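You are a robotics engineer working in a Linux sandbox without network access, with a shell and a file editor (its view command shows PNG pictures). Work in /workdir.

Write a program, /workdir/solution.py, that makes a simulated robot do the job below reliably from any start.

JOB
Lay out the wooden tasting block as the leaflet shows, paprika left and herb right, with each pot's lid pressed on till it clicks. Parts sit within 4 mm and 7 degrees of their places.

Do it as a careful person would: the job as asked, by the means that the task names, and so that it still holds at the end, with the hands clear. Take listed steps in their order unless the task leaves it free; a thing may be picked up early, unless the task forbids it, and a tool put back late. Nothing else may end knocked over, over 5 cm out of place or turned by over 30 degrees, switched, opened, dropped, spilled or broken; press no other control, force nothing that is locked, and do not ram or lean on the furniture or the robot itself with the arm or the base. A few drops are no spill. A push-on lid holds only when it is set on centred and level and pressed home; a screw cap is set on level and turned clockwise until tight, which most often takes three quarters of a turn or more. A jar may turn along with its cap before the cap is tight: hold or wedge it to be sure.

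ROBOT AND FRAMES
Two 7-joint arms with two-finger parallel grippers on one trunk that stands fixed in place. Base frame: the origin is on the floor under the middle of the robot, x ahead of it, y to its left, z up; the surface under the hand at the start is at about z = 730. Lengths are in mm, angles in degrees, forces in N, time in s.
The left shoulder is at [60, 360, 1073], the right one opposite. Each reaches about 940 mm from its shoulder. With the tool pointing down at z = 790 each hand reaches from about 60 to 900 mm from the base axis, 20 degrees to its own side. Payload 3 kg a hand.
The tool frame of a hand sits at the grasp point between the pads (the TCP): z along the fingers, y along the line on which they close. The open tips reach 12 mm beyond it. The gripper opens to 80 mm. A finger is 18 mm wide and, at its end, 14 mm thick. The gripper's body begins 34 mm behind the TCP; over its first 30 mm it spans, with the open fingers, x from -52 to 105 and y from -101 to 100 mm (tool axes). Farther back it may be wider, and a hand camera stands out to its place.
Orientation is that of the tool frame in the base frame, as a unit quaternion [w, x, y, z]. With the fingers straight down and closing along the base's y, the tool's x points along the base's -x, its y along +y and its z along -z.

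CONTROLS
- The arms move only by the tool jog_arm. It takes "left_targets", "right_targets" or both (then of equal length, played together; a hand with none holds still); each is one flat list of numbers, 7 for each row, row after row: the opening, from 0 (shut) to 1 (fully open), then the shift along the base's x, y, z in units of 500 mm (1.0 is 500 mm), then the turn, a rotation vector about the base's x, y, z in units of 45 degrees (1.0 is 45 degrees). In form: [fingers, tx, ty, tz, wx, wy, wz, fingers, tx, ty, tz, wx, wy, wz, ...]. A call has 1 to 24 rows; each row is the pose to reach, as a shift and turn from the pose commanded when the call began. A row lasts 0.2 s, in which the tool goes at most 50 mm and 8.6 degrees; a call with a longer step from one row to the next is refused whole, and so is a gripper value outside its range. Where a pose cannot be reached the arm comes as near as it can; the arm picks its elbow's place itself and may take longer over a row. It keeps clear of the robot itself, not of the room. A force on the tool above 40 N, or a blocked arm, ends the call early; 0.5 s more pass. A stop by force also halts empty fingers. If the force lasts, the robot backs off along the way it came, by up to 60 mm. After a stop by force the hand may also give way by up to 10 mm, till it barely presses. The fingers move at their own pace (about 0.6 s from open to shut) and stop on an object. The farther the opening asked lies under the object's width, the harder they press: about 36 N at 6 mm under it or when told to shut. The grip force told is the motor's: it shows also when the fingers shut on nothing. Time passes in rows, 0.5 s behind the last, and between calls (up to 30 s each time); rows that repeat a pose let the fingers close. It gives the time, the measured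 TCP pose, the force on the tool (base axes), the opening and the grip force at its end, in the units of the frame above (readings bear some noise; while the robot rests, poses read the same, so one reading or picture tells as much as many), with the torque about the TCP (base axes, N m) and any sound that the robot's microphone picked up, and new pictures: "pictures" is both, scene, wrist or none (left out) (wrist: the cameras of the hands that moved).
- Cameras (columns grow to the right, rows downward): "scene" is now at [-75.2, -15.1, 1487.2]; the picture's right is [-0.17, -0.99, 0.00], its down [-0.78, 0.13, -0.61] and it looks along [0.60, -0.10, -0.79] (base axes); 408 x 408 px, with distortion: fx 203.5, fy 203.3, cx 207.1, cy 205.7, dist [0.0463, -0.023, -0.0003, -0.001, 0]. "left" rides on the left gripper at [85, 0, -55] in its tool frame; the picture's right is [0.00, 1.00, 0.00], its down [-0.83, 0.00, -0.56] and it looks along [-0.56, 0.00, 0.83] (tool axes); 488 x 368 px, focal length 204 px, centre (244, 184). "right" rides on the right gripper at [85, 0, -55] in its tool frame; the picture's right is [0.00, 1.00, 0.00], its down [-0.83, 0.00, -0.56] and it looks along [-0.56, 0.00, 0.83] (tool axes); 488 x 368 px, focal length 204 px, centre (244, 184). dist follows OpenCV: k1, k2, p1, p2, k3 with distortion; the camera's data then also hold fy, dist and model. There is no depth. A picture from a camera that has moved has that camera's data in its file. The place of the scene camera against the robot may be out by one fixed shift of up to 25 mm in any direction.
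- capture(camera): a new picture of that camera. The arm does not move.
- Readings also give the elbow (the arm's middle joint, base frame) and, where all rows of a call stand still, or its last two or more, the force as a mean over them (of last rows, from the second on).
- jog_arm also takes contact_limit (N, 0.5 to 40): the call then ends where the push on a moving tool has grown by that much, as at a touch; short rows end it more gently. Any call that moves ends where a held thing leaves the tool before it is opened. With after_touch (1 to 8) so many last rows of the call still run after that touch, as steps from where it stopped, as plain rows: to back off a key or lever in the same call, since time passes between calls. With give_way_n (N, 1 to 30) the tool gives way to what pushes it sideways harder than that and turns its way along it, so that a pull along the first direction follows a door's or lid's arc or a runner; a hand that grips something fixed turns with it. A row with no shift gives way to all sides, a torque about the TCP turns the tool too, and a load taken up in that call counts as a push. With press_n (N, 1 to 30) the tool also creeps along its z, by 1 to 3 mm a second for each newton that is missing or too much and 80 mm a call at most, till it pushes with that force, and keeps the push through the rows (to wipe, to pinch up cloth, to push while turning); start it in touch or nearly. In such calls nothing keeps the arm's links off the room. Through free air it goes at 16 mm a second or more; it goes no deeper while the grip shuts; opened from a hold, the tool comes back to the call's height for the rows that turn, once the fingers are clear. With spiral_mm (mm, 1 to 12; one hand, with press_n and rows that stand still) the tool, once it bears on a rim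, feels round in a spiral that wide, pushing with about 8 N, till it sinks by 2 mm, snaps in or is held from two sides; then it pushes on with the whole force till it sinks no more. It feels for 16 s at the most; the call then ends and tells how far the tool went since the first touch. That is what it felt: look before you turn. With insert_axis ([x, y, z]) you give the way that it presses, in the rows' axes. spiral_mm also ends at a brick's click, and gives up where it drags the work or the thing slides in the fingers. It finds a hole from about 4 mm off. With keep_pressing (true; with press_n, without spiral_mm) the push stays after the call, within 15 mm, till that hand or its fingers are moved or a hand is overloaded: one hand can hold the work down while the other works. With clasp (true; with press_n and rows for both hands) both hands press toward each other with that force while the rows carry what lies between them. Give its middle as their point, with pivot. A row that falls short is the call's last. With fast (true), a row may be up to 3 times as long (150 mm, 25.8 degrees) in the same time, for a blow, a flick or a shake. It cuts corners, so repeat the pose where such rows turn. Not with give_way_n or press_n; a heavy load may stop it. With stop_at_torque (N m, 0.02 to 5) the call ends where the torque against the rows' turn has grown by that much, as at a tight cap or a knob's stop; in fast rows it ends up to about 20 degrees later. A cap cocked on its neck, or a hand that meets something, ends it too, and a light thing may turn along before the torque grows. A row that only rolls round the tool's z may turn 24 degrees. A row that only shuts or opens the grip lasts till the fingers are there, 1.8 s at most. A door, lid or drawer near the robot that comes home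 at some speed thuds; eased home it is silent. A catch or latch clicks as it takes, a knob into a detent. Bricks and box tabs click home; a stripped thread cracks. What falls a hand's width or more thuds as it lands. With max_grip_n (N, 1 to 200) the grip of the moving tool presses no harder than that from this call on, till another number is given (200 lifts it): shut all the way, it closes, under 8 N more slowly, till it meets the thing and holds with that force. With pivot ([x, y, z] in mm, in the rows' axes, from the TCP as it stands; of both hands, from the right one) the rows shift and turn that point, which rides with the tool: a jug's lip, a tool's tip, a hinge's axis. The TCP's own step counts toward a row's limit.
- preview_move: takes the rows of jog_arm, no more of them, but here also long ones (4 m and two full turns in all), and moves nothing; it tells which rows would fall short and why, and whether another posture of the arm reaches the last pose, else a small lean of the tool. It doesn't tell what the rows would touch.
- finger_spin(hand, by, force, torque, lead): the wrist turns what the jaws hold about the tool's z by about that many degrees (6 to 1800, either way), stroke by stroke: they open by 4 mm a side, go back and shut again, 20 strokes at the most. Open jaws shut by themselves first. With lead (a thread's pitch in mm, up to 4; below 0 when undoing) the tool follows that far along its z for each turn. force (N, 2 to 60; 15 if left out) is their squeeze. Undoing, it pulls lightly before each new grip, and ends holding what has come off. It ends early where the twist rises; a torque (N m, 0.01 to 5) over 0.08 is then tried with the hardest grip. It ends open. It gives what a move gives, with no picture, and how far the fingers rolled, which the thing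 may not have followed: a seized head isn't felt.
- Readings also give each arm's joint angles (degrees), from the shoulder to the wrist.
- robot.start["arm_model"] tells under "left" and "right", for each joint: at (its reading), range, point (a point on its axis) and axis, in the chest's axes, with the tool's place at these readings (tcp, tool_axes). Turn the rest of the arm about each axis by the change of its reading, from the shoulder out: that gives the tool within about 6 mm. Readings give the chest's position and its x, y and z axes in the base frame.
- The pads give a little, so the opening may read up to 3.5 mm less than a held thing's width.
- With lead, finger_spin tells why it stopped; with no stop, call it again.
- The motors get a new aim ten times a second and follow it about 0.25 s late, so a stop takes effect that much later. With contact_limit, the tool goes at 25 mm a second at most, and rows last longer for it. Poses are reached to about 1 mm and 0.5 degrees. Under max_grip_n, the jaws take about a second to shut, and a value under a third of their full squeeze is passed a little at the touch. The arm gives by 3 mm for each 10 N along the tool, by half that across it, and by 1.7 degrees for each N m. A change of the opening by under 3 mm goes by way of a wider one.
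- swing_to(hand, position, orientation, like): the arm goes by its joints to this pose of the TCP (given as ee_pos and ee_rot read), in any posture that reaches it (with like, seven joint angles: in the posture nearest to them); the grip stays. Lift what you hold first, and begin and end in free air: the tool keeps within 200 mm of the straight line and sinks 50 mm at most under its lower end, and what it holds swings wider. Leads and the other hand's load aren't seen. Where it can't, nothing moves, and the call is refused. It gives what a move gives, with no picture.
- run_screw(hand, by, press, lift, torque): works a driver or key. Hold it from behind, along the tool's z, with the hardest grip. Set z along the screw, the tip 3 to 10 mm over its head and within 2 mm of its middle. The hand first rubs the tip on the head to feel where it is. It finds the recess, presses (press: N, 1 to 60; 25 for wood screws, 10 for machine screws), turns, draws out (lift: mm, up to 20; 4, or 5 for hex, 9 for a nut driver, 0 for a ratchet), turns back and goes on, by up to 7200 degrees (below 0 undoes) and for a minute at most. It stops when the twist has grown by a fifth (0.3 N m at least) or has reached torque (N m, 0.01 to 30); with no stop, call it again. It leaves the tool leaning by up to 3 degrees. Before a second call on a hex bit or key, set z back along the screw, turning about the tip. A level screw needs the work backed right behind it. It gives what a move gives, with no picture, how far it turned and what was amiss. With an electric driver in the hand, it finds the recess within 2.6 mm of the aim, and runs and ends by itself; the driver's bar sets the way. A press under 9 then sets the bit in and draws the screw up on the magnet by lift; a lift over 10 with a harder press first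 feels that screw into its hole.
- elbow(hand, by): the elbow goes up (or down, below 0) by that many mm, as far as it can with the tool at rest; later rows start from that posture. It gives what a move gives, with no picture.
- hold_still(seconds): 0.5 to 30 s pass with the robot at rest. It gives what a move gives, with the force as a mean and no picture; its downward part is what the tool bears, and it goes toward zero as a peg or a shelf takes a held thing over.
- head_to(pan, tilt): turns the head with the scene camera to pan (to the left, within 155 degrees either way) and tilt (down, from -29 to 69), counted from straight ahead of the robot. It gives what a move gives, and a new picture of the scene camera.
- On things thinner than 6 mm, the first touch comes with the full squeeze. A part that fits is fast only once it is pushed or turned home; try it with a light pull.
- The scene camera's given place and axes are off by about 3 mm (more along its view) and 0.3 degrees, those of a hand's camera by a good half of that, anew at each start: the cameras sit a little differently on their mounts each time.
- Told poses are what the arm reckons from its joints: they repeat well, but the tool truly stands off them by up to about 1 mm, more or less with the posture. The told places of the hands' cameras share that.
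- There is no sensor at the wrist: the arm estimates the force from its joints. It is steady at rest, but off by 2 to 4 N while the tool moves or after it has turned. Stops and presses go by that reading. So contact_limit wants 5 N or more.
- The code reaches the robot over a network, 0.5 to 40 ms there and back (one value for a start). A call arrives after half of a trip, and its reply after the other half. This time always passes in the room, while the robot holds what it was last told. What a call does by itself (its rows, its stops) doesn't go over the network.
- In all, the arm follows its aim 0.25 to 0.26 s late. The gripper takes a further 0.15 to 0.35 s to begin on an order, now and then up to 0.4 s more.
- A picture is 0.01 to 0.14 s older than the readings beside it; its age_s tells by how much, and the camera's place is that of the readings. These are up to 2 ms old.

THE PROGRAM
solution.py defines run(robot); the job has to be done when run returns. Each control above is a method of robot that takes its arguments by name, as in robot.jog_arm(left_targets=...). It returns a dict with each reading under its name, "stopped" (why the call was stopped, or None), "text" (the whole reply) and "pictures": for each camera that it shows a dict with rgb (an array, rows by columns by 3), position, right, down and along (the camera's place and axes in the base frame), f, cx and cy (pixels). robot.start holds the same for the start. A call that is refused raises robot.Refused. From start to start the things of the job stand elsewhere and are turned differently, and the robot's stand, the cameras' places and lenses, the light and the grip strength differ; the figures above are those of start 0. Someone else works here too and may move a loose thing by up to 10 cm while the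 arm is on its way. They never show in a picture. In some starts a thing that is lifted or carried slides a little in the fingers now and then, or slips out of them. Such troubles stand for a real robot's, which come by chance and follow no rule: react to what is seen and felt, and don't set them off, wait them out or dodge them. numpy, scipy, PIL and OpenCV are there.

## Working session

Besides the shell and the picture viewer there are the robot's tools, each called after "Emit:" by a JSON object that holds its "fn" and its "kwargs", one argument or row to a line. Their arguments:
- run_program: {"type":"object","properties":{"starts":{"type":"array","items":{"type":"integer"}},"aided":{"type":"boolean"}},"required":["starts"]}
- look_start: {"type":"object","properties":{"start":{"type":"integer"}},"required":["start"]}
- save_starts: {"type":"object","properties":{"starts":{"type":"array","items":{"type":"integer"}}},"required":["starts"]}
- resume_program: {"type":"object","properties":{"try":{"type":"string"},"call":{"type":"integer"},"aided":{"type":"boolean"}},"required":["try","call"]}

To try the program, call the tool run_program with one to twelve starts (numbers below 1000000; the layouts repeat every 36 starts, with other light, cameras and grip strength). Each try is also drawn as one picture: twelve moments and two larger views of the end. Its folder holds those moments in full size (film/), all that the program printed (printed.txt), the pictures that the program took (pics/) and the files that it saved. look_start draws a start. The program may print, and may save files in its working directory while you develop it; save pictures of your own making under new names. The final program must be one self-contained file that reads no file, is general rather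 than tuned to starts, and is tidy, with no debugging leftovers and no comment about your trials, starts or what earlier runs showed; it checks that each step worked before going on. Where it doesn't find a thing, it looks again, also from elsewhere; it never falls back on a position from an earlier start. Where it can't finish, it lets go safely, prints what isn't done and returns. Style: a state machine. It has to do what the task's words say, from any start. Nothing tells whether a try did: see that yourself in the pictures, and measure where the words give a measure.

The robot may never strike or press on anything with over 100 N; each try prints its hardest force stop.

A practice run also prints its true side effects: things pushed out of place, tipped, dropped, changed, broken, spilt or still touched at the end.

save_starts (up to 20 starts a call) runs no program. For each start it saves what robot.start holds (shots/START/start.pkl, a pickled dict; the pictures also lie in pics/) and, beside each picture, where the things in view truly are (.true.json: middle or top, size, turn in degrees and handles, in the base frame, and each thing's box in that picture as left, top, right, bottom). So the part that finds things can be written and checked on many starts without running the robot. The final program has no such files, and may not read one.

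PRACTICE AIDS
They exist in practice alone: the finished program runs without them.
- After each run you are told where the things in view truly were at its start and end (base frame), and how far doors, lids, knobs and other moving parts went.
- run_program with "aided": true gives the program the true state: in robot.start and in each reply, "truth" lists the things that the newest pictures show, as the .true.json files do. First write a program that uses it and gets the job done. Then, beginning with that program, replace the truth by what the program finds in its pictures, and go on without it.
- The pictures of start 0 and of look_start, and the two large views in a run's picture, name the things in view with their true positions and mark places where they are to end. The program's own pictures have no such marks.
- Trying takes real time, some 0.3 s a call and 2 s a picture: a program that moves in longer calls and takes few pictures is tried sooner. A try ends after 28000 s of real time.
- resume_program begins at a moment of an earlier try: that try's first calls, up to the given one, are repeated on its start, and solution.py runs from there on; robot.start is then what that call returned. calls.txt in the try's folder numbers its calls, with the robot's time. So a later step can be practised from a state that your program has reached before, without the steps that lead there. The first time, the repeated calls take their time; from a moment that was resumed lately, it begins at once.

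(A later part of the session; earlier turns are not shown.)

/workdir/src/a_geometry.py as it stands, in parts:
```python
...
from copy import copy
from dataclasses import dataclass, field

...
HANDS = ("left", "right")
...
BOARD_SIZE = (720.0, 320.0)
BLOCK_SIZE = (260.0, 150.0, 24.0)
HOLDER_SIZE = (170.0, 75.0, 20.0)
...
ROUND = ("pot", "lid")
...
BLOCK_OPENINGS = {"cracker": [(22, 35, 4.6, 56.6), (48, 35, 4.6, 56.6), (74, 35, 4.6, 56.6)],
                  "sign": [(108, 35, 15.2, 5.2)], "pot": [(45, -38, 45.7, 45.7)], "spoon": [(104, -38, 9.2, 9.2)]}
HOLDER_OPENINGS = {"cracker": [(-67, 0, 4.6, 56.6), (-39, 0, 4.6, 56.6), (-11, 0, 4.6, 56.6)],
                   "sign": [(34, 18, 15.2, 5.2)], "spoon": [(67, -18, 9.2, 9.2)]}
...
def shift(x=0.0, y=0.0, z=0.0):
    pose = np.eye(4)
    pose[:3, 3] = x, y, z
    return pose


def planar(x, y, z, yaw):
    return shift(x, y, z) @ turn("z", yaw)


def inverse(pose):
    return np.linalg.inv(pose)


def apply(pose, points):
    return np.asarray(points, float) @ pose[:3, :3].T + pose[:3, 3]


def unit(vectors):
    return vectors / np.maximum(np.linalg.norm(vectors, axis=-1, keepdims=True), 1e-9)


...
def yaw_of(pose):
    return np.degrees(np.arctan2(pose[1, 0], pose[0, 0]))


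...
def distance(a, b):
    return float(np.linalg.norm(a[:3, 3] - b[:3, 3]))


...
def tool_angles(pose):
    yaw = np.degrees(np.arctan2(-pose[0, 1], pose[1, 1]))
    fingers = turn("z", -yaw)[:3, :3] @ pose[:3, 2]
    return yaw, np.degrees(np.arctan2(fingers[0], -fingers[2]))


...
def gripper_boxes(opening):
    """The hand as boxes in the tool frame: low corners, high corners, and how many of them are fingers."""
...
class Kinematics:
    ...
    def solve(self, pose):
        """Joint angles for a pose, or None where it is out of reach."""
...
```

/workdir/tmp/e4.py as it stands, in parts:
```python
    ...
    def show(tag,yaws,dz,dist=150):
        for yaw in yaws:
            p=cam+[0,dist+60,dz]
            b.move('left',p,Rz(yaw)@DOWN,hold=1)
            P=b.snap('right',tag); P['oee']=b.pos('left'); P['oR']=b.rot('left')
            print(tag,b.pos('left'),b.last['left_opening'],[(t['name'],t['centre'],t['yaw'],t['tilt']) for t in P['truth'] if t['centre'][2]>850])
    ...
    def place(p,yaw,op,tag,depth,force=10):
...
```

View /workdir/tmp/v.png

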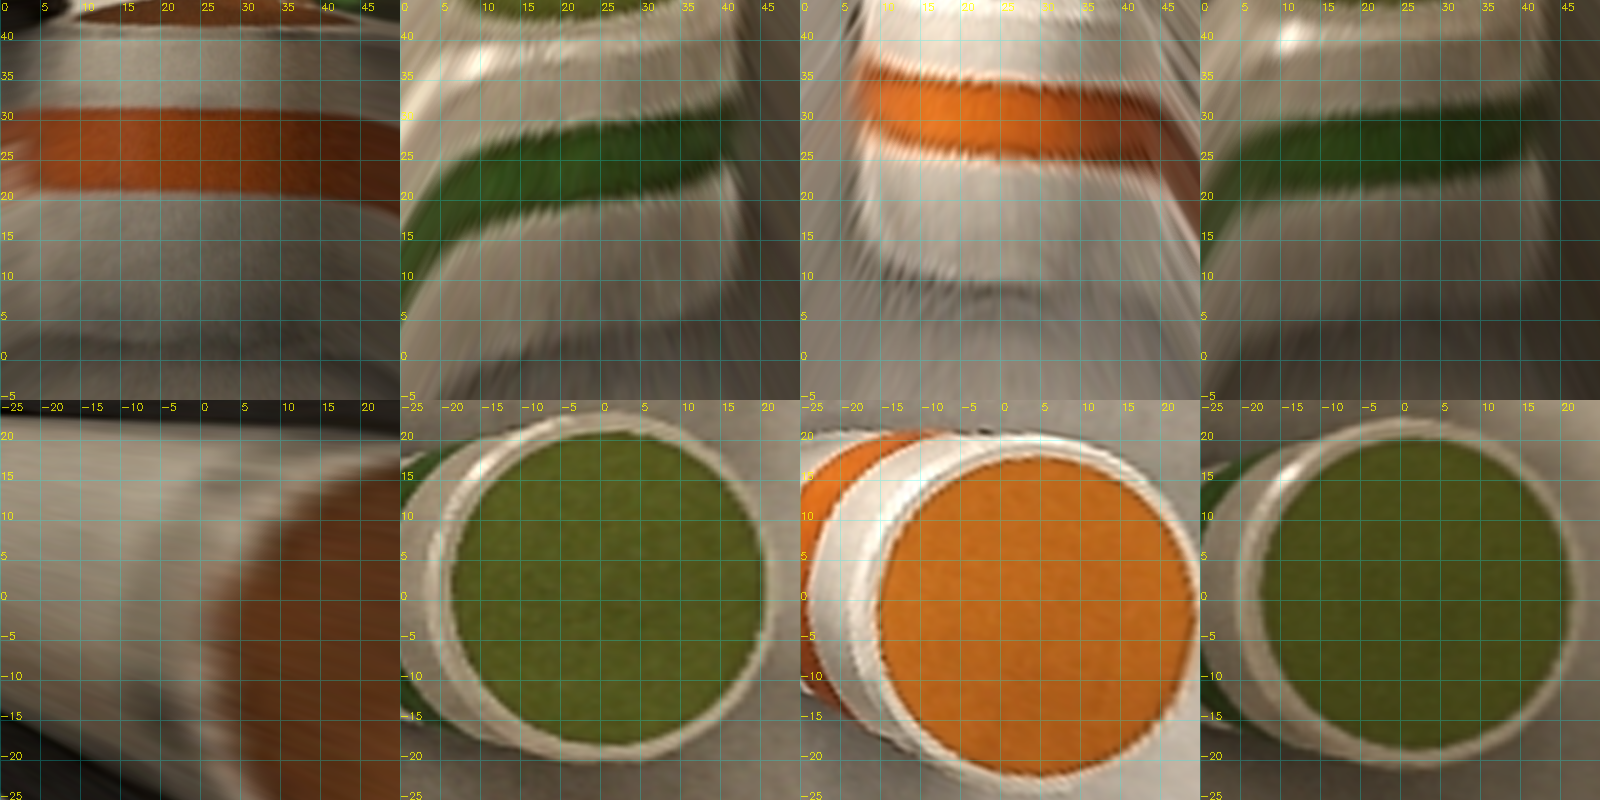

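```bash
cd /workdir && cat > src/d_vision.py <<'E'
from a_geometry import *

GREY, BLUE, DARK = np.full(3, 1 / 3), np.array([0, 0, 1.0]), np.full(3, -1 / 3)


@dataclass
class Edges:
    """Points on a thing's edges, in its frame. Each has the direction along the edge, the direction in which
    the picture gets lighter, and the normal of a face that must be turned to the camera for it to show."""
    points: np.ndarray
    along: np.ndarray
    lighter: np.ndarray
    facing: np.ndarray

    def __add__(self, other):
        return Edges(*map(np.vstack, zip(vars(self).values(), vars(other).values())))

    def __getitem__(self, chosen):
        return Edges(*(values[chosen] for values in vars(self).values()))

    def moved(self, pose):
        return Edges(apply(pose, self.points), *(v @ pose[:3, :3].T for v in (self.along, self.lighter, self.facing)))


UP = np.array([0, 0, 1.0])


def rim(points, outward):
    """The edge of a dark patch on a level face."""
    return Edges(points, np.cross(UP, outward), outward, np.tile(UP, (len(points), 1)))


def circle(x, y, z, diameter):
    angles = np.linspace(0, 2 * np.pi, int(np.clip(1.1 * diameter, 12, 44)), endpoint=False)
    outward = np.c_[np.cos(angles), np.sin(angles), np.zeros_like(angles)]
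    return rim(outward * diameter / 2 + [x, y, z], outward)


def rectangle(x, y, width, length, spacing):
    points, outward = [], []
    for normal, depth, breadth in ((np.array([1.0, 0, 0]), width, length), (np.array([0, 1.0, 0]), length, width)):
        count = int((breadth - 3) / spacing) + 1
        for side in (normal, -normal):
            for offset in (np.arange(count) - (count - 1) / 2) * spacing:
                points.append(np.array([x, y, 0]) + side * depth / 2 + np.cross(UP, side) * offset)
                outward.append(side)
    return rim(np.array(points), np.array(outward))


def silhouette(top, height):
    """The outline of a prism: its top edge where the wall is turned away, its foot where the wall shows."""
    return (Edges(top.points, top.along, top.lighter, -top.lighter)
            + Edges(top.points - height * UP, top.along, top.lighter, top.lighter))


def band(diameter, low, high):
    """The edges of a dark band round a cylinder."""
    ring = circle(0, 0, 0, diameter)
    return (Edges(ring.points + high * UP, ring.along, ring.facing, ring.lighter)
            + Edges(ring.points + low * UP, ring.along, -ring.facing, ring.lighter))


@dataclass
class Looks:
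    """How a kind of thing shows: its edges, the mix of colour channels that brings them out, the height of
    its top, and the turn after which it looks the same."""
    edges: Edges
    channels: np.ndarray
    top: float
    symmetry: float


def block_edges():
    edges = silhouette(rectangle(0, 0, *BLOCK_SIZE[:2], 6), BLOCK_SIZE[2])
    for side in (-1, 1):
        for x, y, width, length in BLOCK_OPENINGS["cracker"] + BLOCK_OPENINGS["sign"]:
            edges += rectangle(side * x, y, width, length, 5 if length > 20 else 2)
        for x, y, diameter, _ in BLOCK_OPENINGS["spoon"]:
            edges += circle(side * x, y, 0, diameter)
    return edges


LOOKS = {
    "board": Looks(rectangle(0, 0, *BOARD_SIZE, 12), -BLUE, 0, 180),
    "block": Looks(block_edges(), GREY, 0, 360),
    "holder": Looks(silhouette(rectangle(0, 0, *HOLDER_SIZE[:2], 4), HOLDER_SIZE[2]), GREY, 0, 180),
    "pot": Looks(circle(0, 0, 38, 39.5) + band(43.6, 18, 28), BLUE, 38, 0),
    "lid": Looks(silhouette(circle(0, 0, 12, 51), 12), BLUE, 12, 0),
}


def nudge(values):
    """A small shift and turn, given as six numbers, as a pose."""
    pose = shift(*values[:3])
    pose[:3, :3] = Rotation.from_rotvec(values[3:6], degrees=True).as_matrix()
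    return pose


class View:
    """A picture of a hand camera. A solid is a box that hides things: its pose, low corner and high corner."""

    def __init__(self, picture, mount, solids):
        self.rgb = picture["rgb"].astype(np.float32)
        self.focal, self.centre = picture["f"], np.array([picture["cx"], picture["cy"]]) - 0.5
        axes = Rotation.from_matrix(np.c_[picture["right"], picture["down"], picture["along"]])
        self.pose = nudge(np.r_[picture["position"], axes.as_rotvec(degrees=True)]) @ mount
        self.solids = solids

    @property
    def eye(self):
        return self.pose[:3, 3]

    def project(self, points, pose=None):
        pose = self.pose if pose is None else pose
        local = (points - pose[:3, 3]) @ pose[:3, :3]
        return local[..., :2] / np.maximum(local[..., 2:], 1e-3) * self.focal + self.centre

    def sees(self, points, solids=()):
        pixels = self.project(points)
        seen = ((pixels > 4) & (pixels < np.array(self.rgb.shape[1::-1]) - 5)).all(1)
        for pose, low, high in [*self.solids, *solids]:
            eye = apply(inverse(pose), self.eye)
            rays = (points[seen] - self.eye) @ pose[:3, :3] + 1e-9
            a, b = (low - eye) / rays, (high - eye) / rays
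            enters, leaves = np.minimum(a, b).max(1), np.maximum(a, b).min(1)
            seen[seen] = (enters > leaves) | (enters > 0.995) | (leaves < 0)
        return seen

    def sample(self, pixels, channels=None):
        """Colours, or their mix, at a grid of pixel positions."""
        image = self.rgb if channels is None else self.rgb @ channels.astype(np.float32)
        return cv2.remap(image, pixels.astype(np.float32), None, cv2.INTER_CUBIC, borderMode=cv2.BORDER_REPLICATE)

    def showing(self, edges, solids):
        towards = unit(self.eye - edges.points)
        return ((edges.facing * towards).sum(1) > 0.03) & self.sees(edges.points + 1.5 * towards, solids)

    def trace(self, edges, channels, reach):
        """For each edge point: the nearby pixel with the steepest rise, the normal there, and if it is clear."""
        pixels = self.project(edges.points)
        along = unit(self.project(edges.points + 0.1 * edges.along) - pixels)
        normals = along[:, ::-1] * [1, -1]
        normals *= np.sign(((self.project(edges.points + 0.1 * edges.lighter) - pixels) * normals).sum(1))[:, None]
        offsets = np.arange(-reach - 2, reach + 2.1, 0.25)
        lines = pixels[:, None] + offsets[:, None] * normals[:, None]
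        profiles = sum(self.sample(lines + side * along[:, None], channels) for side in (-1, 0, 1)) / 3
        slopes = gaussian_filter1d(profiles, 2.5, order=1)[:, 7:-7] * 4
        rows, peaks = np.arange(len(pixels)), slopes[:, 1:-1].argmax(1) + 1
        before, peak, after = (slopes[rows, peaks + step] for step in (-1, 0, 1))
        clear = (peak >= np.maximum(before, after)) & (peak > 1.5 + 0.05 * np.abs(profiles[rows, peaks + 7]))
        found = offsets[peaks + 7] + 0.125 * np.clip((before - after) / (before - 2 * peak + after - 1e-9), -1, 1)
        return pixels + found[:, None] * normals, normals, clear


@dataclass
class Fit:
    """A thing's pose as the pictures show it. Of the edge points that should show, so many (count) and such
    a share (support) were found; doubt is the uncertainty of its place."""
    pose: np.ndarray
    mount: np.ndarray
    count: int
    support: float
    doubt: float


ON_LEVEL = (8.0, 8.0, 0.3, 0.01, 0.01, 4.0)
MOUNT_PLAY = (2.0, 2.0, 2.0, 0.25, 0.25, 0.25)


def fit(kind, pose, views, solids=(), freedom=ON_LEVEL, mount_freedom=(), reaches=(6, 3, 1.5, 1.5)):
    """Move a pose, and on request the camera on its mount, until the thing's edges lie on those in the views."""
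    looks, spread = LOOKS[kind], np.r_[freedom, mount_freedom]
    values, misses, information = np.zeros(len(spread)), np.zeros(0), np.diag(spread ** -2.0)

    def poses(values):
        return pose @ nudge(values), nudge(values[6:]) if len(mount_freedom) else np.eye(4)

    def residuals(values):
        thing, mount = poses(values)
        return np.concatenate([((view.project(apply(thing, points), view.pose @ mount) - pixels) * normals).sum(1)
                               for view, points, pixels, normals, _ in traces])

    for reach in reaches:
        thing, mount = poses(values)
        edges, traces = looks.edges.moved(thing), []
        for view in views:
            mounted = copy(view)
            mounted.pose = view.pose @ mount
            showing = mounted.showing(edges, solids)
            if showing.any():
                traces.append((view, looks.edges.points[showing], *mounted.trace(edges[showing], looks.channels, reach)))
        if not traces:
            return Fit(pose, np.eye(4), 0, 0.0, np.inf)
        clear = np.concatenate([trace[4] for trace in traces])
        misses = residuals(values)
        slopes = np.stack([(residuals(values + step) - misses) / 1e-3 for step in np.eye(len(values)) * 1e-3], 1)
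        for width in (reach, reach / 2, reach / 3, reach / 4, reach / 4):
            weights = clear / (1 + (misses / width) ** 2) ** 2
            information = slopes.T @ (slopes * weights[:, None]) + np.diag(spread ** -2.0)
            step = -np.linalg.solve(information, slopes.T @ (weights * misses) + values / spread ** 2)
            values, misses = values + step, misses + slopes @ step
        count = int((clear & (np.abs(misses) < 0.9)).sum())
    doubt = np.sqrt(np.linalg.eigvalsh(np.linalg.inv(information)[:2, :2]).max())
    return Fit(*poses(values), count, count / len(clear), doubt)
E
sed -i 's/^from dataclasses import dataclass, field/from copy import copy\nfrom dataclasses import dataclass, field/' src/a_geometry.py
cat > tmp/off.py <<'E'
import sys,glob,pickle,time; sys.path[:0]=['/workdir/src','/workdir/tmp']
from d_vision import *
from PIL import Image
np.set_printoptions(precision=2,suppress=True,linewidth=170)
RUNS=[37,41,43,44,45,71,38,39,42,49,50,53,54,59,60,61]
def load(s): return pickle.load(open(sorted(glob.glob(f'/workdir/runs/01[01]_start{s}'))[-1]+'/log.pkl','rb'))
BOX={"cracker":[((-1.6,-27,0),(1.6,27,67))],"sign":[((-7,-2,0),(7,2,40)),((-21,-2,40),(21,2,64))],
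"spoon":[((-4,-4,0),(4,4,56)),((-10.5,-4,54),(10.5,3,82))],"pot":[((-20,-20,0),(20,20,38))],"lid":[((-24,-24,0),(24,24,12))],
"block":[((-130,-75,-24),(130,75,0))],"holder":[((-85,-37.5,-20),(85,37.5,0))]}
def kindof(t):
    n=t['name']
    for k,w in [('lid','lid'),('pot','pot'),('cracker','cracker'),('sign','sign'),('spoon','spoon'),('block','block'),('holder','holder'),('board','board')]:
        if w in n: return k
def flav(t): return 'paprika' if 'paprika' in t['name'] or 'orange' in t['name'] else 'herb' if 'herb' in t['name'] or 'green' in t['name'] else None
def tpose(t):
    k=kindof(t); c=t['centre']
    return planar(c[0],c[1],c[2]+t['size'][2]/2*(1 if k in('block','holder','board') else -1),t['yaw'])
def tsolids(P,skip=None):
    return [(tpose(t),np.array(a,float),np.array(b,float)) for t in P['truth'] if kindof(t) in BOX and t is not skip for a,b in BOX[kindof(t)]]
def handpose(P):
    T=shift(*P['ee']); T[:3,:3]=P['R']; return T
def mkview(P,mount=np.eye(4)):
    lo,hi,n=gripper_boxes(P['opening']); T=handpose(P)
    return View(P,mount,[(T,a-1,b+1) for a,b in zip(lo[:n+1],hi[:n+1])])
def draw(v,kind,pose,solids,sc=3,reach=1.5):
    im=cv2.resize(v.rgb.astype(np.uint8),None,fx=sc,fy=sc,interpolation=cv2.INTER_CUBIC)
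    e=LOOKS[kind].edges.moved(pose); e=e[v.showing(e,solids)]
    if len(e.points):
        px,n,cl=v.trace(e,LOOKS[kind].channels,reach); uv=v.project(e.points); ok=cl&(np.abs(((px-uv)*n).sum(1))<0.9)
        for p,o in zip(uv,ok): cv2.circle(im,tuple(int(round(x)) for x in (p+0.5)*sc-0.5),1,(0,255,255) if o else (255,0,255),-1)
    return im[::-1,::-1]
def save(ims,nc):
    while len(ims)%nc: ims.append(ims[0]*0)
    Image.fromarray(np.vstack([np.hstack(ims[i:i+nc]) for i in range(0,len(ims),nc)])).save('/workdir/tmp/v.png')
def err(pose,true):
    d=inverse(true)@pose; return np.r_[d[:3,3],yaw_of(d)]
E
cat > tmp/t1.py <<'E'
from off import *
# calibrate from logged views while the block is unmoved
M={}
for s in RUNS:
    L=load(s)
    for h in HANDS:
        Ps=[P for P in L if P.get('hand')==h and P['tag'].split()[0] in('survey','over','hover','prepick')]
        Ps=[P for P in Ps if any(kindof(t)=='block' for t in P['truth'])]
        if not Ps: continue
        tb=[[t for t in P['truth'] if kindof(t)=='block'][0] for P in Ps]
        same=[i for i in range(len(Ps)) if tb[i]['centre']==tb[0]['centre'] and tb[i]['yaw']==tb[0]['yaw']]
        V=[]
        for i in same:
            v=mkview(Ps[i]); v.solids+=tsolids(Ps[i],tb[i]); V.append(v)
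        t0=time.time(); f=fit('block',tpose(tb[0]),V,freedom=(8,8,0.05,.01,.01,4),mount_freedom=MOUNT_PLAY,reaches=(6,4,3,1.5,1.5))
        M[s,h]=f.mount
        print(s,h,len(V),'err',err(f.pose,tpose(tb[0])),'mount',f.mount[:3,3],Rotation.from_matrix(f.mount[:3,:3]).as_rotvec(degrees=True),f.count,'%.2f %.2f %.1fs'%(f.support,f.doubt,time.time()-t0))
pickle.dump(M,open('/workdir/tmp/mounts.pkl','wb'))
E
cd tmp && python3 t1.py
```

```text
37 left 16 err [-0.63  0.32  0.01 -0.25] mount [ 1.13 -1.52  5.6 ] [ 0.05 -0.29  0.  ] 1634 0.82 0.08 0.2s
37 right 29 err [ 0.11 -0.4   0.01 -0.12] mount [-1.28 -0.13  1.06] [0.1  0.08 0.  ] 3444 0.86 0.06 0.4s
41 left 10 err [ 0.62  1.02  0.01 -0.38] mount [1.18 1.54 3.28] [ 0.14 -0.04 -0.17] 1609 0.91 0.13 0.2s
41 right 26 err [ 1.09 -0.72  0.   -0.35] mount [0.26 0.46 2.03] [ 0.07 -0.01 -0.13] 3273 0.86 0.06 0.4s
43 left 19 err [-0.04 -0.92  0.   -0.3 ] mount [-1.15 -0.82  2.62] [-0.11 -0.12  0.03] 2003 0.88 0.05 0.3s
43 right 26 err [ 0.99  0.35  0.   -0.43] mount [ 1.4  -0.95 -0.22] [-0.31  0.07  0.12] 2755 0.77 0.05 0.4s
44 left 10 err [ 1.37  0.12  0.   -0.02] mount [-2.42 -3.21 -1.12] [-0.16  0.42  0.14] 736 0.68 0.16 0.2s
44 right 35 err [-0.02  1.27  0.   -0.26] mount [-1.54 -0.9   0.73] [-0.17  0.03 -0.06] 4412 0.87 0.05 0.8s
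45 left 13 err [0.01 1.34 0.   0.26] mount [-1.89  1.24 -0.57] [ 0.02 -0.06 -0.17] 1585 0.90 0.08 0.3s
45 right 30 err [-1.    0.13  0.    0.32] mount [-1.74 -1.13  3.27] [-0.33  0.11 -0.15] 3888 0.92 0.05 0.7s
71 left 13 err [ 0.61 -0.3   0.    0.13] mount [-0.96 -0.9   0.1 ] [ 0.03  0.03 -0.09] 1675 0.84 0.20 0.3s
71 right 32 err [0.57 0.15 0.01 0.23] mount [ 0.58 -1.2  -0.08] [-0.01  0.07 -0.28] 3211 0.82 0.04 0.7s
38 left 10 err [ 2.16 -1.57  0.    0.09] mount [-0.99 -1.56  5.1 ] [-0.17  0.03  0.07] 1352 0.91 0.28 0.2s
38 right 29 err [ 1.11  0.29  0.02 -0.04] mount [ 0.19 -0.08  0.99] [-0.04 -0.2   0.02] 4211 0.94 0.05 0.7s
39 left 10 err [-0.28  0.63 -0.    0.47] mount [0.57 1.57 0.74] [ 0.05 -0.07 -0.07] 1054 0.91 0.11 0.2s
39 right 35 err [-1.22 -0.23  0.    0.43] mount [-0.44  0.25  0.88] [-0.17  0.13  0.04] 4361 0.88 0.04 0.6s
42 left 13 err [-0.12 -1.02  0.   -0.52] mount [-0.77 -1.01  4.54] [ 0.06 -0.05  0.19] 1716 0.86 0.19 0.3s
42 right 32 err [ 0.07 -1.79  0.01 -0.51] mount [ 0.13 -0.92  1.23] [-0.17 -0.23 -0.11] 3369 0.81 0.04 0.5s
49 left 10 err [ 0.5  -1.23  0.   -0.05] mount [ 1.45 -3.36  0.64] [ 0.05  0.26 -0.02] 1578 0.89 0.23 0.2s
49 right 11 err [-0.12 -0.18 -0.   -0.21] mount [ 0.07  1.09 -1.84] [ 0.04 -0.05 -0.09] 2298 0.88 0.08 0.2s
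50 left 14 err [ 0.45  0.    0.   -0.12] mount [-0.97 -0.33  1.55] [-0.02 -0.15 -0.09] 1505 0.90 0.08 0.2s
50 right 29 err [-0.4  -0.04  0.   -0.08] mount [-0.12 -0.56 -0.06] [-0.05 -0.02  0.14] 4091 0.92 0.04 0.5s
53 left 8 err [ 1.37 -0.99  0.   -0.21] mount [ 0.   -1.11  2.34] [-0.2   0.04 -0.06] 972 0.93 0.18 0.2s
53 right 35 err [ 0.53  0.63  0.01 -0.33] mount [ 0.16 -1.39  1.7 ] [-0.18 -0.07 -0.07] 4553 0.89 0.04 0.7s
54 left 7 err [ 0.11 -0.8   0.   -0.48] mount [ 0.07 -0.25  0.4 ] [-0.01  0.04  0.06] 1154 0.88 0.25 0.1s
54 right 8 err [-0.44  0.45  0.   -0.46] mount [ 0.42 -3.73  0.41] [-0.2  -0.15 -0.05] 1321 0.86 0.12 0.1s
59 left 13 err [ 0.06 -0.5   0.    0.18] mount [-1.14 -0.34 -0.85] [0.04 0.18 0.15] 1286 0.85 0.08 0.3s
59 right 25 err [0.01 0.28 0.   0.16] mount [-0.4  -0.64  0.77] [-0.13  0.05  0.17] 3396 0.89 0.09 0.6s
60 left 7 err [ 0.22 -0.41 -0.    0.26] mount [ 0.65 -0.13  0.57] [0.07 0.23 0.22] 791 0.91 0.13 0.2s
60 right 38 err [ 0.24  0.8  -0.    0.31] mount [ 1.1  -1.37 -2.98] [-0.05  0.11 -0.06] 4297 0.82 0.04 0.8s
61 left 4 err [-0.87  0.62  0.   -0.25] mount [ 0.35 -0.53  2.24] [ 0.29  0.03 -0.01] 592 0.86 0.35 0.1s
61 right 23 err [-1.02 -0.37  0.   -0.32] mount [-0.24 -2.28 -0.9 ] [ 0.03 -0.11  0.05] 3380 0.81 0.08 0.6s
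```

```bash
cd /workdir/tmp && sed -i 's/^MOUNT_PLAY = .*/MOUNT_PLAY = (1.5, 1.5, 3.0, 0.25, 0.25, 0.25)/' ../src/d_vision.py && python3 t1.py >/dev/null && cat > t2.py <<'E'
from off import *
M=pickle.load(open('mounts.pkl','rb')); rng=np.random.default_rng(0)
R={}; bad=[]
for s in RUNS:
    L=load(s)
    for i,P in enumerate(L):
        if 'hand' not in P: continue
        w=P['tag'].split(); v=mkview(P,M[s,P['hand']])
        if w[0] in('over','hover'): kind='block'
        elif w[0]=='prepick': kind=w[1] if w[1] in ROUND else 'holder'
        else: continue
        c=[t for t in P['truth'] if kindof(t)==kind and (kind not in ROUND or flav(t)==w[2])]
        if not c: continue
        t=min(c,key=lambda t:np.linalg.norm(np.array(t['centre'][:2])-P['ee'][:2]))
        T=tpose(t)
        if kind in ROUND: T=planar(*T[:3,3],tool_angles(handpose(P))[0])
        so=tsolids(P,t)
        f=fit(kind,T@planar(*rng.uniform(-2,2,2),0,rng.uniform(-1,1)),[v],so)
        f2=fit(kind,T,[v],so)
        e=err(f.pose,T); rep=distance(f.pose,f2.pose)
        R.setdefault((w[0],w[1],kind),[]).append(np.r_[e,f.count,f.support,f.doubt,rep])
        if f.support<0.55 or rep>0.5 or np.abs(e[:2]).max()>2.5: bad.append((s,i,P['tag'],e,f.count,round(f.support,2),round(f.doubt,2),round(rep,1)))
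for k,a in R.items():
    a=np.array(a); print(k,len(a),'mean',a[:,:4].mean(0),'sd',a[:,:4].std(0),'cnt',np.percentile(a[:,4],[0,10,50]),'sup',np.percentile(a[:,5],[0,10,50]),'doubt',np.percentile(a[:,6],[50,90,100]))
for b in bad: print(*b)
E
python3 t2.py
```

```text
('prepick', 'cracker', 'holder') 96 mean [-0.01  0.27 -0.23 -0.05] sd [0.78 0.66 0.06 0.22] cnt [57. 82. 97.] sup [0.67 0.9  1.  ] doubt [0.2  0.27 0.39]
('over', 'cracker', 'block') 95 mean [ 0.07  0.01 -0.03 -0.11] sd [0.73 0.82 0.11 0.3 ] cnt [100.  157.4 224. ] sup [0.63 0.79 0.89] doubt [0.15 0.2  0.27]
('hover', 'cracker', 'block') 95 mean [ 0.05  0.   -0.01 -0.11] sd [0.74 0.74 0.11 0.29] cnt [ 79. 116. 171.] sup [0.77 0.83 0.92] doubt [0.16 0.23 0.28]
('prepick', 'sign', 'holder') 32 mean [ 0.2   0.04 -0.09 -0.11] sd [1.49 0.64 0.06 0.21] cnt [53.  61.2 70. ] sup [0.64 0.7  0.86] doubt [0.39 0.48 0.51]
('over', 'sign', 'block') 32 mean [-0.08  0.03 -0.04 -0.09] sd [1.13 0.73 0.06 0.31] cnt [ 82.   98.1 115.5] sup [0.59 0.73 0.81] doubt [0.29 0.35 0.41]
('hover', 'sign', 'block') 32 mean [ 0.19 -0.15 -0.03 -0.11] sd [0.81 0.8  0.09 0.31] cnt [43.  74.1 84.5] sup [0.45 0.64 0.78] doubt [0.28 0.35 0.67]
('prepick', 'pot', 'pot') 32 mean [ 0.15  0.19 -0.07 -0.05] sd [0.67 0.97 0.03 0.58] cnt [51.  63.2 75. ] sup [0.73 0.83 0.97] doubt [0.25 0.32 0.34]
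('over', 'pot', 'block') 30 mean [ 0.25  0.13 -0.04 -0.07] sd [0.77 0.96 0.09 0.31] cnt [107. 132. 150.] sup [0.64 0.77 0.85] doubt [0.18 0.22 0.33]
('hover', 'pot', 'block') 30 mean [ 0.18 -0.21  0.01 -0.05] sd [0.76 1.19 0.12 0.33] cnt [37.  45.8 78. ] sup [0.43 0.67 0.86] doubt [0.23 0.34 0.4 ]
('prepick', 'lid', 'lid') 32 mean [ 0.22 -0.45 -0.01 -0.06] sd [0.84 1.15 0.02 0.62] cnt [11.  19.  25.5] sup [0.26 0.44 0.62] doubt [0.38 0.47 0.79]
('over', 'lid', 'block') 29 mean [ 0.26  0.1  -0.06 -0.03] sd [0.72 0.82 0.09 0.27] cnt [132.  136.8 154. ] sup [0.74 0.78 0.87] doubt [0.18 0.23 0.28]
('hover', 'lid', 'block') 29 mean [ 0.28 -0.04 -0.01 -0.01] sd [0.68 0.75 0.1  0.3 ] cnt [36.  44.8 73. ] sup [0.53 0.68 0.79] doubt [0.22 0.41 0.54]
('prepick', 'spoon', 'holder') 32 mean [-0.09  0.02 -0.13 -0.09] sd [1.35 0.61 0.06 0.25] cnt [64. 73. 76.] sup [0.83 0.95 0.97] doubt [0.32 0.37 0.45]
('over', 'spoon', 'block') 32 mean [-0.05  0.01 -0.03 -0.03] sd [1.05 0.8  0.06 0.3 ] cnt [52.  62.2 82.5] sup [0.46 0.59 0.79] doubt [0.33 0.39 0.44]
('hover', 'spoon', 'block') 32 mean [ 0.08  0.12 -0.03 -0.02] sd [1.14 0.92 0.07 0.28] cnt [28.  42.1 64.5] sup [0.37 0.5  0.77] doubt [0.39 0.57 0.73]
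37 66 hover spoon paprika [ 1.61  0.13  0.   -0.3 ] 28 0.37 0.73 2.0
41 53 prepick lid paprika [-0.44 -2.74 -0.01  0.83] 19 0.44 0.44 0.1
41 61 hover lid herb [-0.9  -0.3   0.12 -0.47] 46 0.63 0.22 1.4
41 66 hover spoon paprika [-2.99  1.87  0.04  0.21] 42 0.5 0.67 0.1
43 53 prepick lid paprika [ 0.14  0.24 -0.02  0.22] 22 0.52 0.43 0.2
43 58 prepick lid herb [ 1.58  0.12 -0.02  0.39] 21 0.5 0.28 0.0
43 65 over spoon paprika [-4.58  0.29 -0.01 -0.45] 52 0.46 0.38 0.0
43 66 hover spoon paprika [-2.07  0.86  0.06 -0.11] 34 0.43 0.68 0.1
44 46 hover pot paprika [ 1.42 -2.05 -0.06  0.51] 46 0.43 0.4 2.8
44 58 prepick lid herb [ 1.21 -1.65 -0.02 -0.45] 22 0.52 0.38 0.0
44 61 hover lid herb [ 1.02 -0.52 -0.01  0.46] 54 0.53 0.44 0.0
45 53 prepick lid paprika [ 3.14 -0.68 -0.    0.42] 11 0.26 0.49 1.0
45 60 hover lid herb [-0.11  0.81 -0.05  0.15] 65 0.71 0.39 1.5
71 33 prepick sign paprika [ 3.81 -0.16 -0.05 -0.05] 64 0.77 0.31 0.0
71 71 hover spoon herb [ 0.14  0.68 -0.11  0.01] 43 0.52 0.52 0.0
38 34 prepick sign paprika [ 4.12  0.21 -0.07 -0.08] 53 0.64 0.35 0.2
38 63 prepick lid herb [-0.79 -2.32 -0.01  0.33] 19 0.45 0.31 0.0
42 32 over cracker herb [ 0.31 -2.74 -0.09 -0.53] 142 0.83 0.18 0.0
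42 62 prepick lid herb [ 0.15  1.02 -0.02 -0.72] 20 0.47 0.29 0.0
49 35 prepick sign paprika [ 3.52  0.21 -0.06  0.04] 56 0.69 0.24 0.0
50 62 prepick lid herb [-0.99  0.19 -0.02 -0.89] 22 0.51 0.3 0.0
50 73 prepick spoon herb [ 3.3   0.44 -0.09 -0.03] 83 0.86 0.29 0.0
53 36 over sign paprika [-4.7   0.64  0.01 -0.37] 101 0.64 0.33 0.0
53 49 hover pot paprika [ 0.   -4.14  0.17 -0.36] 75 0.46 0.26 5.4
53 70 hover spoon paprika [ 0.3   0.67  0.02 -0.13] 54 0.65 0.57 3.2
54 36 prepick sign paprika [ 1.66 -0.97 -0.03 -0.39] 53 0.64 0.51 2.5
54 39 hover sign paprika [ 0.19 -2.42  0.13 -0.5 ] 43 0.45 0.67 3.6
54 61 prepick lid paprika [ 0.24 -0.95 -0.01  0.67] 17 0.4 0.38 0.1
54 67 prepick lid herb [-0.61  0.52 -0.02 -0.22] 20 0.48 0.31 0.0
54 78 prepick spoon herb [ 4.33 -1.   -0.11 -0.56] 81 0.84 0.37 0.0
54 81 hover spoon herb [ 3.59  2.05  0.01 -0.25] 50 0.53 0.46 3.4
61 65 prepick lid herb [-0.24 -2.69 -0.    0.32] 19 0.44 0.52 1.8
61 71 hover spoon paprika [ 0.   -0.26  0.07 -0.17] 41 0.5 0.51 0.0
```

```bash
cd /workdir/tmp && cat > t3.py <<'E'
from off import *
M=pickle.load(open('mounts.pkl','rb')); ims=[]
for a in sys.argv[1:]:
    s,i=map(int,a.split(':')); P=load(s)[i]; w=P['tag'].split(); v=mkview(P,M[s,P['hand']])
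    kind='block' if w[0] in('over','hover') else w[1] if w[1] in ROUND else 'holder'
    c=[t for t in P['truth'] if kindof(t)==kind and (kind not in ROUND or flav(t)==w[2])]
    t=min(c,key=lambda t:np.linalg.norm(np.array(t['centre'][:2])-P['ee'][:2])); so=tsolids(P,t)
    f=fit(kind,tpose(t),[v],so); im=draw(v,kind,f.pose,so,2)
    if kind in ROUND:
        u=v.project(apply(f.pose,[[0,0,10]]))[0]; im=draw(v,kind,f.pose,so,6)[::-1,::-1]; x,y=int(np.clip(u[0]*6-488,0,1900)),int(np.clip(u[1]*6-368,0,1400)); im=im[y:y+736,x:x+976][::-1,::-1]
    ims.append(im)
save(ims,2)
E
python3 t3.py 38:34 43:65 45:53 42:62
```

```text
(no output)
```

View /workdir/tmp/v.png

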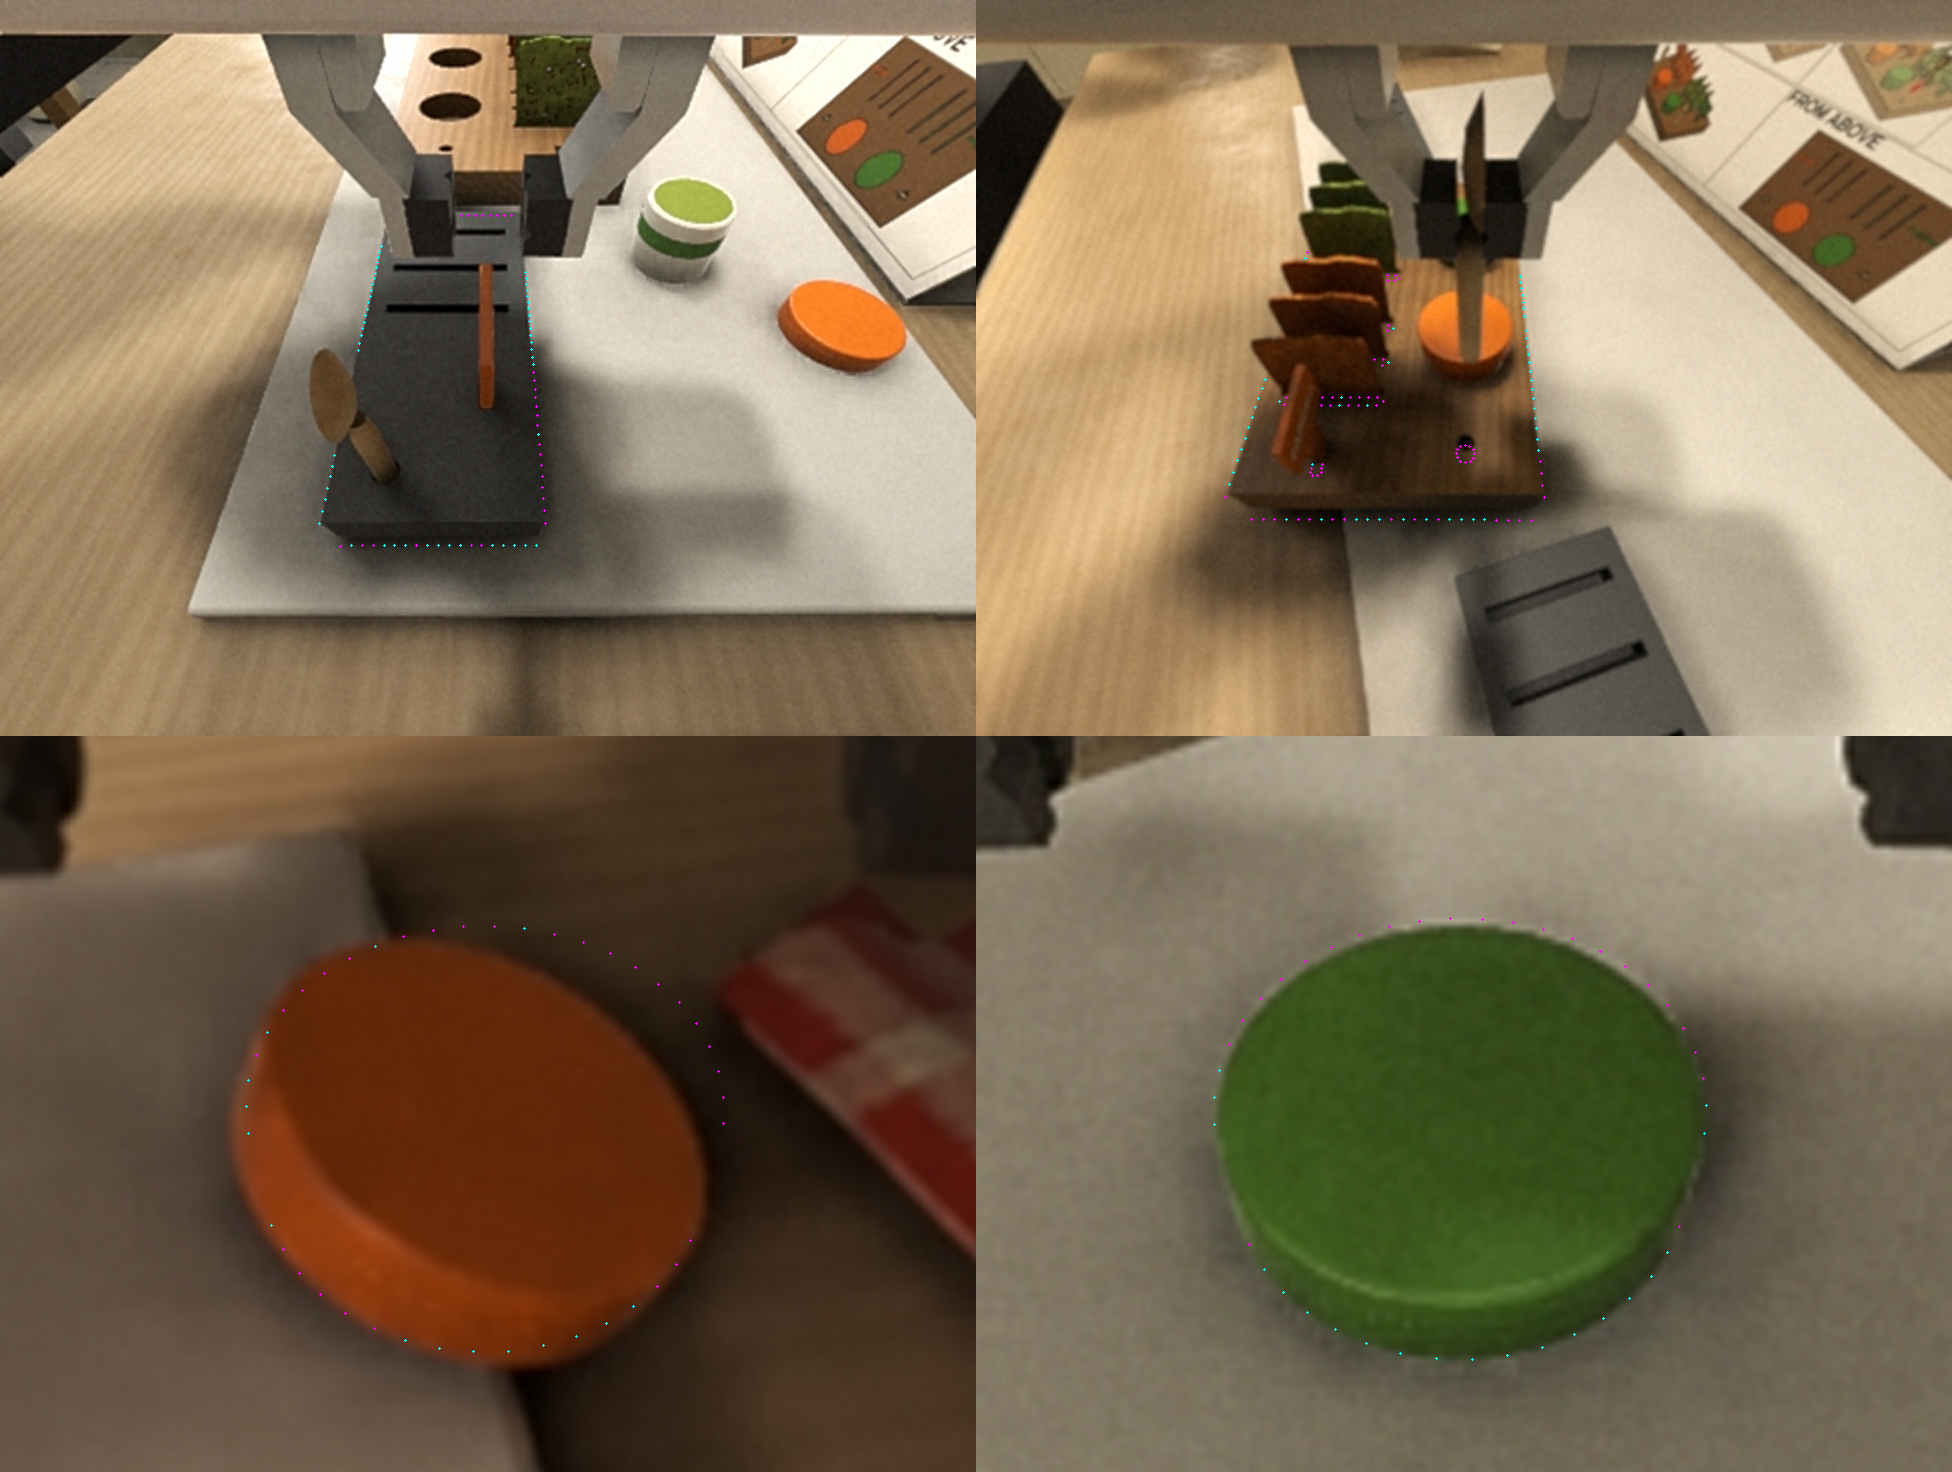

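```bash
cd /workdir/tmp && python3 - <<'E'
s=open('../src/d_vision.py').read()
a=s.index('def silhouette'); b=s.index('def band')
s=s[:a]+'''def slab(size, openings):
    """A slab's top: dark openings, and an outline that is lighter than a wall and darker than the ground."""
    top = rectangle(0, 0, *size[:2], 5)
    edges = replace(top, facing=-top.lighter) + replace(top, lighter=-top.lighter, facing=top.lighter - 0.1 * UP)
    for x, y, width, length in openings:
        edges += circle(x, y, 0, width) if width == length else rectangle(x, y, width, length, 5 if length > 20 else 2)
    return edges


def lid_outline():
    """The top edge where the wall is turned away, and the foot where the wall shows."""
    top, foot = circle(0, 0, 11.5, 50), circle(0, 0, 0, 51)
    return replace(top, facing=-top.lighter) + replace(foot, facing=foot.lighter)


'''+s[b:]
a=s.index('def block_edges'); b=s.index('def nudge')
s=s[:a]+'''LOOKS = {
    "board": Looks(rectangle(0, 0, *BOARD_SIZE, 12), -BLUE, 0, 180),
    "block": Looks(slab(BLOCK_SIZE, [(side * x, *rest) for kind in ("cracker", "sign", "spoon")
                                     for x, *rest in BLOCK_OPENINGS[kind] for side in (-1, 1)]), GREY, 0, 360),
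    "holder": Looks(slab(HOLDER_SIZE, sum(HOLDER_OPENINGS.values(), [])), GREY, 0, 180),
    "pot": Looks(circle(0, 0, 38, 39.5) + band(43.6, 18, 28), BLUE, 38, 0),
    "paprika lid": Looks(lid_outline(), np.array([-0.9, 1, 0]), 12, 0),
    "herb lid": Looks(lid_outline(), np.array([1, -1.0, 0]), 12, 0),
}


'''+s[b:]
open('../src/d_vision.py','w').write(s)
s=open('../src/a_geometry.py').read().replace('dataclass, field','dataclass, field, replace'); open('../src/a_geometry.py','w').write(s)
s=open('off.py').read().replace("np.array(a,float),np.array(b,float)) for t in P['truth']","np.array(a,float)-(0 if kindof(t) in('block','holder') else 2.5),np.array(b,float)+(0 if kindof(t) in('block','holder') else 2.5)) for t in P['truth']"); open('off.py','w').write(s)
s=open('t2.py').read().replace("f=fit(kind,","lk=kind if kind!='lid' else w[2]+' lid'\n        f=fit(lk,").replace("f2=fit(kind,","f2=fit(lk,"); open('t2.py','w').write(s)
s=open('t3.py').read().replace("f=fit(kind,tpose(t),[v],so); im=draw(v,kind,","lk=kind if kind!='lid' else w[2]+' lid'\n    f=fit(lk,tpose(t),[v],so); im=draw(v,lk,").replace("draw(v,kind,f.pose,so,6)","draw(v,lk,f.pose,so,6)"); open('t3.py','w').write(s)
E
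python3 t1.py | awk '{print $1,$2,$(NF-2)}' | tr '\n' ';'; echo; python3 t2.py
```

```text
37 left 0.88;37 right 0.87;41 left 0.90;41 right 0.86;43 left 0.91;43 right 0.81;44 left 0.73;44 right 0.91;45 left 0.91;45 right 0.94;71 left 0.83;71 right 0.86;38 left 0.87;38 right 0.96;39 left 0.97;39 right 0.89;42 left 0.86;42 right 0.85;49 left 0.91;49 right 0.90;50 left 0.86;50 right 0.93;53 left 0.91;53 right 0.90;54 left 0.88;54 right 0.89;59 left 0.90;59 right 0.91;60 left 0.99;60 right 0.82;61 left 0.84;61 right 0.80;
('prepick', 'cracker', 'holder') 96 mean [-0.1  -0.21 -0.1   0.11] sd [0.83 0.67 0.04 0.24] cnt [30. 44. 72.] sup [0.47 0.6  0.79] doubt [0.25 0.37 0.48]
('over', 'cracker', 'block') 95 mean [ 0.08  0.   -0.03 -0.11] sd [0.75 0.84 0.11 0.3 ] cnt [ 85.  114.2 208. ] sup [0.58 0.76 0.89] doubt [0.15 0.21 0.41]
('hover', 'cracker', 'block') 95 mean [ 0.06 -0.01  0.01 -0.1 ] sd [0.75 0.78 0.1  0.3 ] cnt [ 52.   75.2 153. ] sup [0.7  0.81 0.94] doubt [0.17 0.3  0.43]
('prepick', 'sign', 'holder') 32 mean [-0.18  0.01 -0.1  -0.09] sd [0.85 0.63 0.08 0.2 ] cnt [83.  84.1 91. ] sup [0.62 0.67 0.91] doubt [0.19 0.22 0.25]
('over', 'sign', 'block') 32 mean [ 0.03  0.04 -0.04 -0.1 ] sd [0.72 0.76 0.07 0.3 ] cnt [ 80.   89.2 118. ] sup [0.62 0.74 0.85] doubt [0.26 0.31 0.4 ]
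('hover', 'sign', 'block') 32 mean [ 0.08 -0.13 -0.03 -0.11] sd [0.68 0.8  0.09 0.29] cnt [29.  62.2 77. ] sup [0.41 0.67 0.82] doubt [0.27 0.37 0.78]
('prepick', 'pot', 'pot') 32 mean [ 0.17  0.22 -0.07 -0.05] sd [0.69 0.96 0.03 0.58] cnt [50. 63. 75.] sup [0.77 0.82 0.97] doubt [0.25 0.31 0.33]
('over', 'pot', 'block') 30 mean [ 0.22  0.08 -0.04 -0.07] sd [0.75 0.97 0.1  0.3 ] cnt [ 95.  103.9 118.5] sup [0.73 0.75 0.89] doubt [0.19 0.23 0.34]
('hover', 'pot', 'block') 30 mean [ 0.23  0.04  0.04 -0.06] sd [0.72 0.91 0.1  0.31] cnt [27.  29.9 52. ] sup [0.58 0.72 0.88] doubt [0.35 0.5  0.52]
('prepick', 'lid', 'lid') 32 mean [ 0.41  0.04  0.01 -0.06] sd [0.73 0.86 0.04 0.62] cnt [12.  35.1 41. ] sup [0.29 0.86 0.98] doubt [0.28 0.35 0.68]
('over', 'lid', 'block') 29 mean [ 0.22 -0.13 -0.04  0.05] sd [0.76 0.94 0.08 0.4 ] cnt [ 44.  97. 118.] sup [0.38 0.66 0.87] doubt [0.21 0.28 0.42]
('hover', 'lid', 'block') 29 mean [ 0.31 -0.02  0.01 -0.04] sd [0.67 0.82 0.09 0.25] cnt [17. 22. 51.] sup [0.5  0.54 0.76] doubt [0.35 0.66 2.51]
('prepick', 'spoon', 'holder') 32 mean [-0.19  0.04 -0.1  -0.09] sd [0.91 0.61 0.07 0.24] cnt [ 68.   83.1 101. ] sup [0.79 0.82 0.95] doubt [0.21 0.28 0.33]
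('over', 'spoon', 'block') 32 mean [ 0.18  0.04 -0.03 -0.04] sd [1.8  0.81 0.06 0.3 ] cnt [43.  53.4 66. ] sup [0.52 0.66 0.78] doubt [0.33 0.45 0.49]
('hover', 'spoon', 'block') 32 mean [ 0.08  0.03 -0.03 -0.06] sd [0.69 0.84 0.05 0.3 ] cnt [27.  34.1 45.5] sup [0.47 0.58 0.78] doubt [0.39 0.63 0.81]
37 3 prepick cracker paprika [-0.07 -0.17 -0.02  0.21] 36 0.53 0.45 0.0
37 13 prepick cracker paprika [-1.31 -0.53 -0.12 -0.28] 42 0.55 0.35 0.0
37 65 over spoon paprika [-6.27  0.45  0.06 -0.36] 58 0.52 0.33 6.2
37 66 hover spoon paprika [-0.92 -0.03  0.   -0.58] 32 0.5 0.65 0.0
37 70 over spoon herb [ 0.55 -0.64 -0.05 -0.19] 43 0.52 0.42 0.0
41 60 over lid herb [-1.67 -2.51  0.02  1.57] 44 0.38 0.42 3.1
41 61 hover lid herb [-0.87  0.62  0.02 -0.  ] 25 0.51 1.25 0.0
45 8 prepick cracker paprika [-1.05 -0.76 -0.01  0.16] 56 0.54 0.34 0.0
45 53 prepick lid paprika [ 1.77 -0.52 -0.01  0.42] 12 0.29 0.45 0.1
71 8 prepick cracker paprika [-0.44 -0.81 -0.02  0.32] 30 0.47 0.45 0.0
71 61 hover lid herb [ 0.53 -0.85 -0.05  0.11] 52 0.5 0.2 0.0
38 13 prepick cracker paprika [ 2.33 -1.67 -0.06  0.46] 41 0.5 0.32 0.0
38 66 hover lid herb [ 1.68 -1.51 -0.02  0.09] 37 0.54 0.35 0.0
42 32 over cracker herb [ 0.28 -2.77 -0.1  -0.51] 93 0.77 0.18 0.0
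49 77 hover spoon herb [ 0.26  0.21 -0.02 -0.24] 35 0.55 0.52 0.0
53 75 hover spoon herb [ 0.46  0.3  -0.02 -0.33] 27 0.47 0.81 0.0
54 39 hover sign paprika [-0.35 -2.32 -0.   -0.31] 29 0.41 0.78 3.6
61 62 hover lid paprika [-1.13 -0.76  0.03 -0.08] 68 0.54 0.26 0.0
61 65 prepick lid herb [ 0.7   1.06 -0.01  0.32] 14 0.33 0.43 0.1
61 75 over spoon herb [ 7.23 -0.9  -0.01  0.04] 52 0.52 0.47 8.3
```

```bash
cd /workdir/tmp && python3 t3.py 37:65 61:75 71:8 38:13 41:60 54:39
```

```text
(no output)
```

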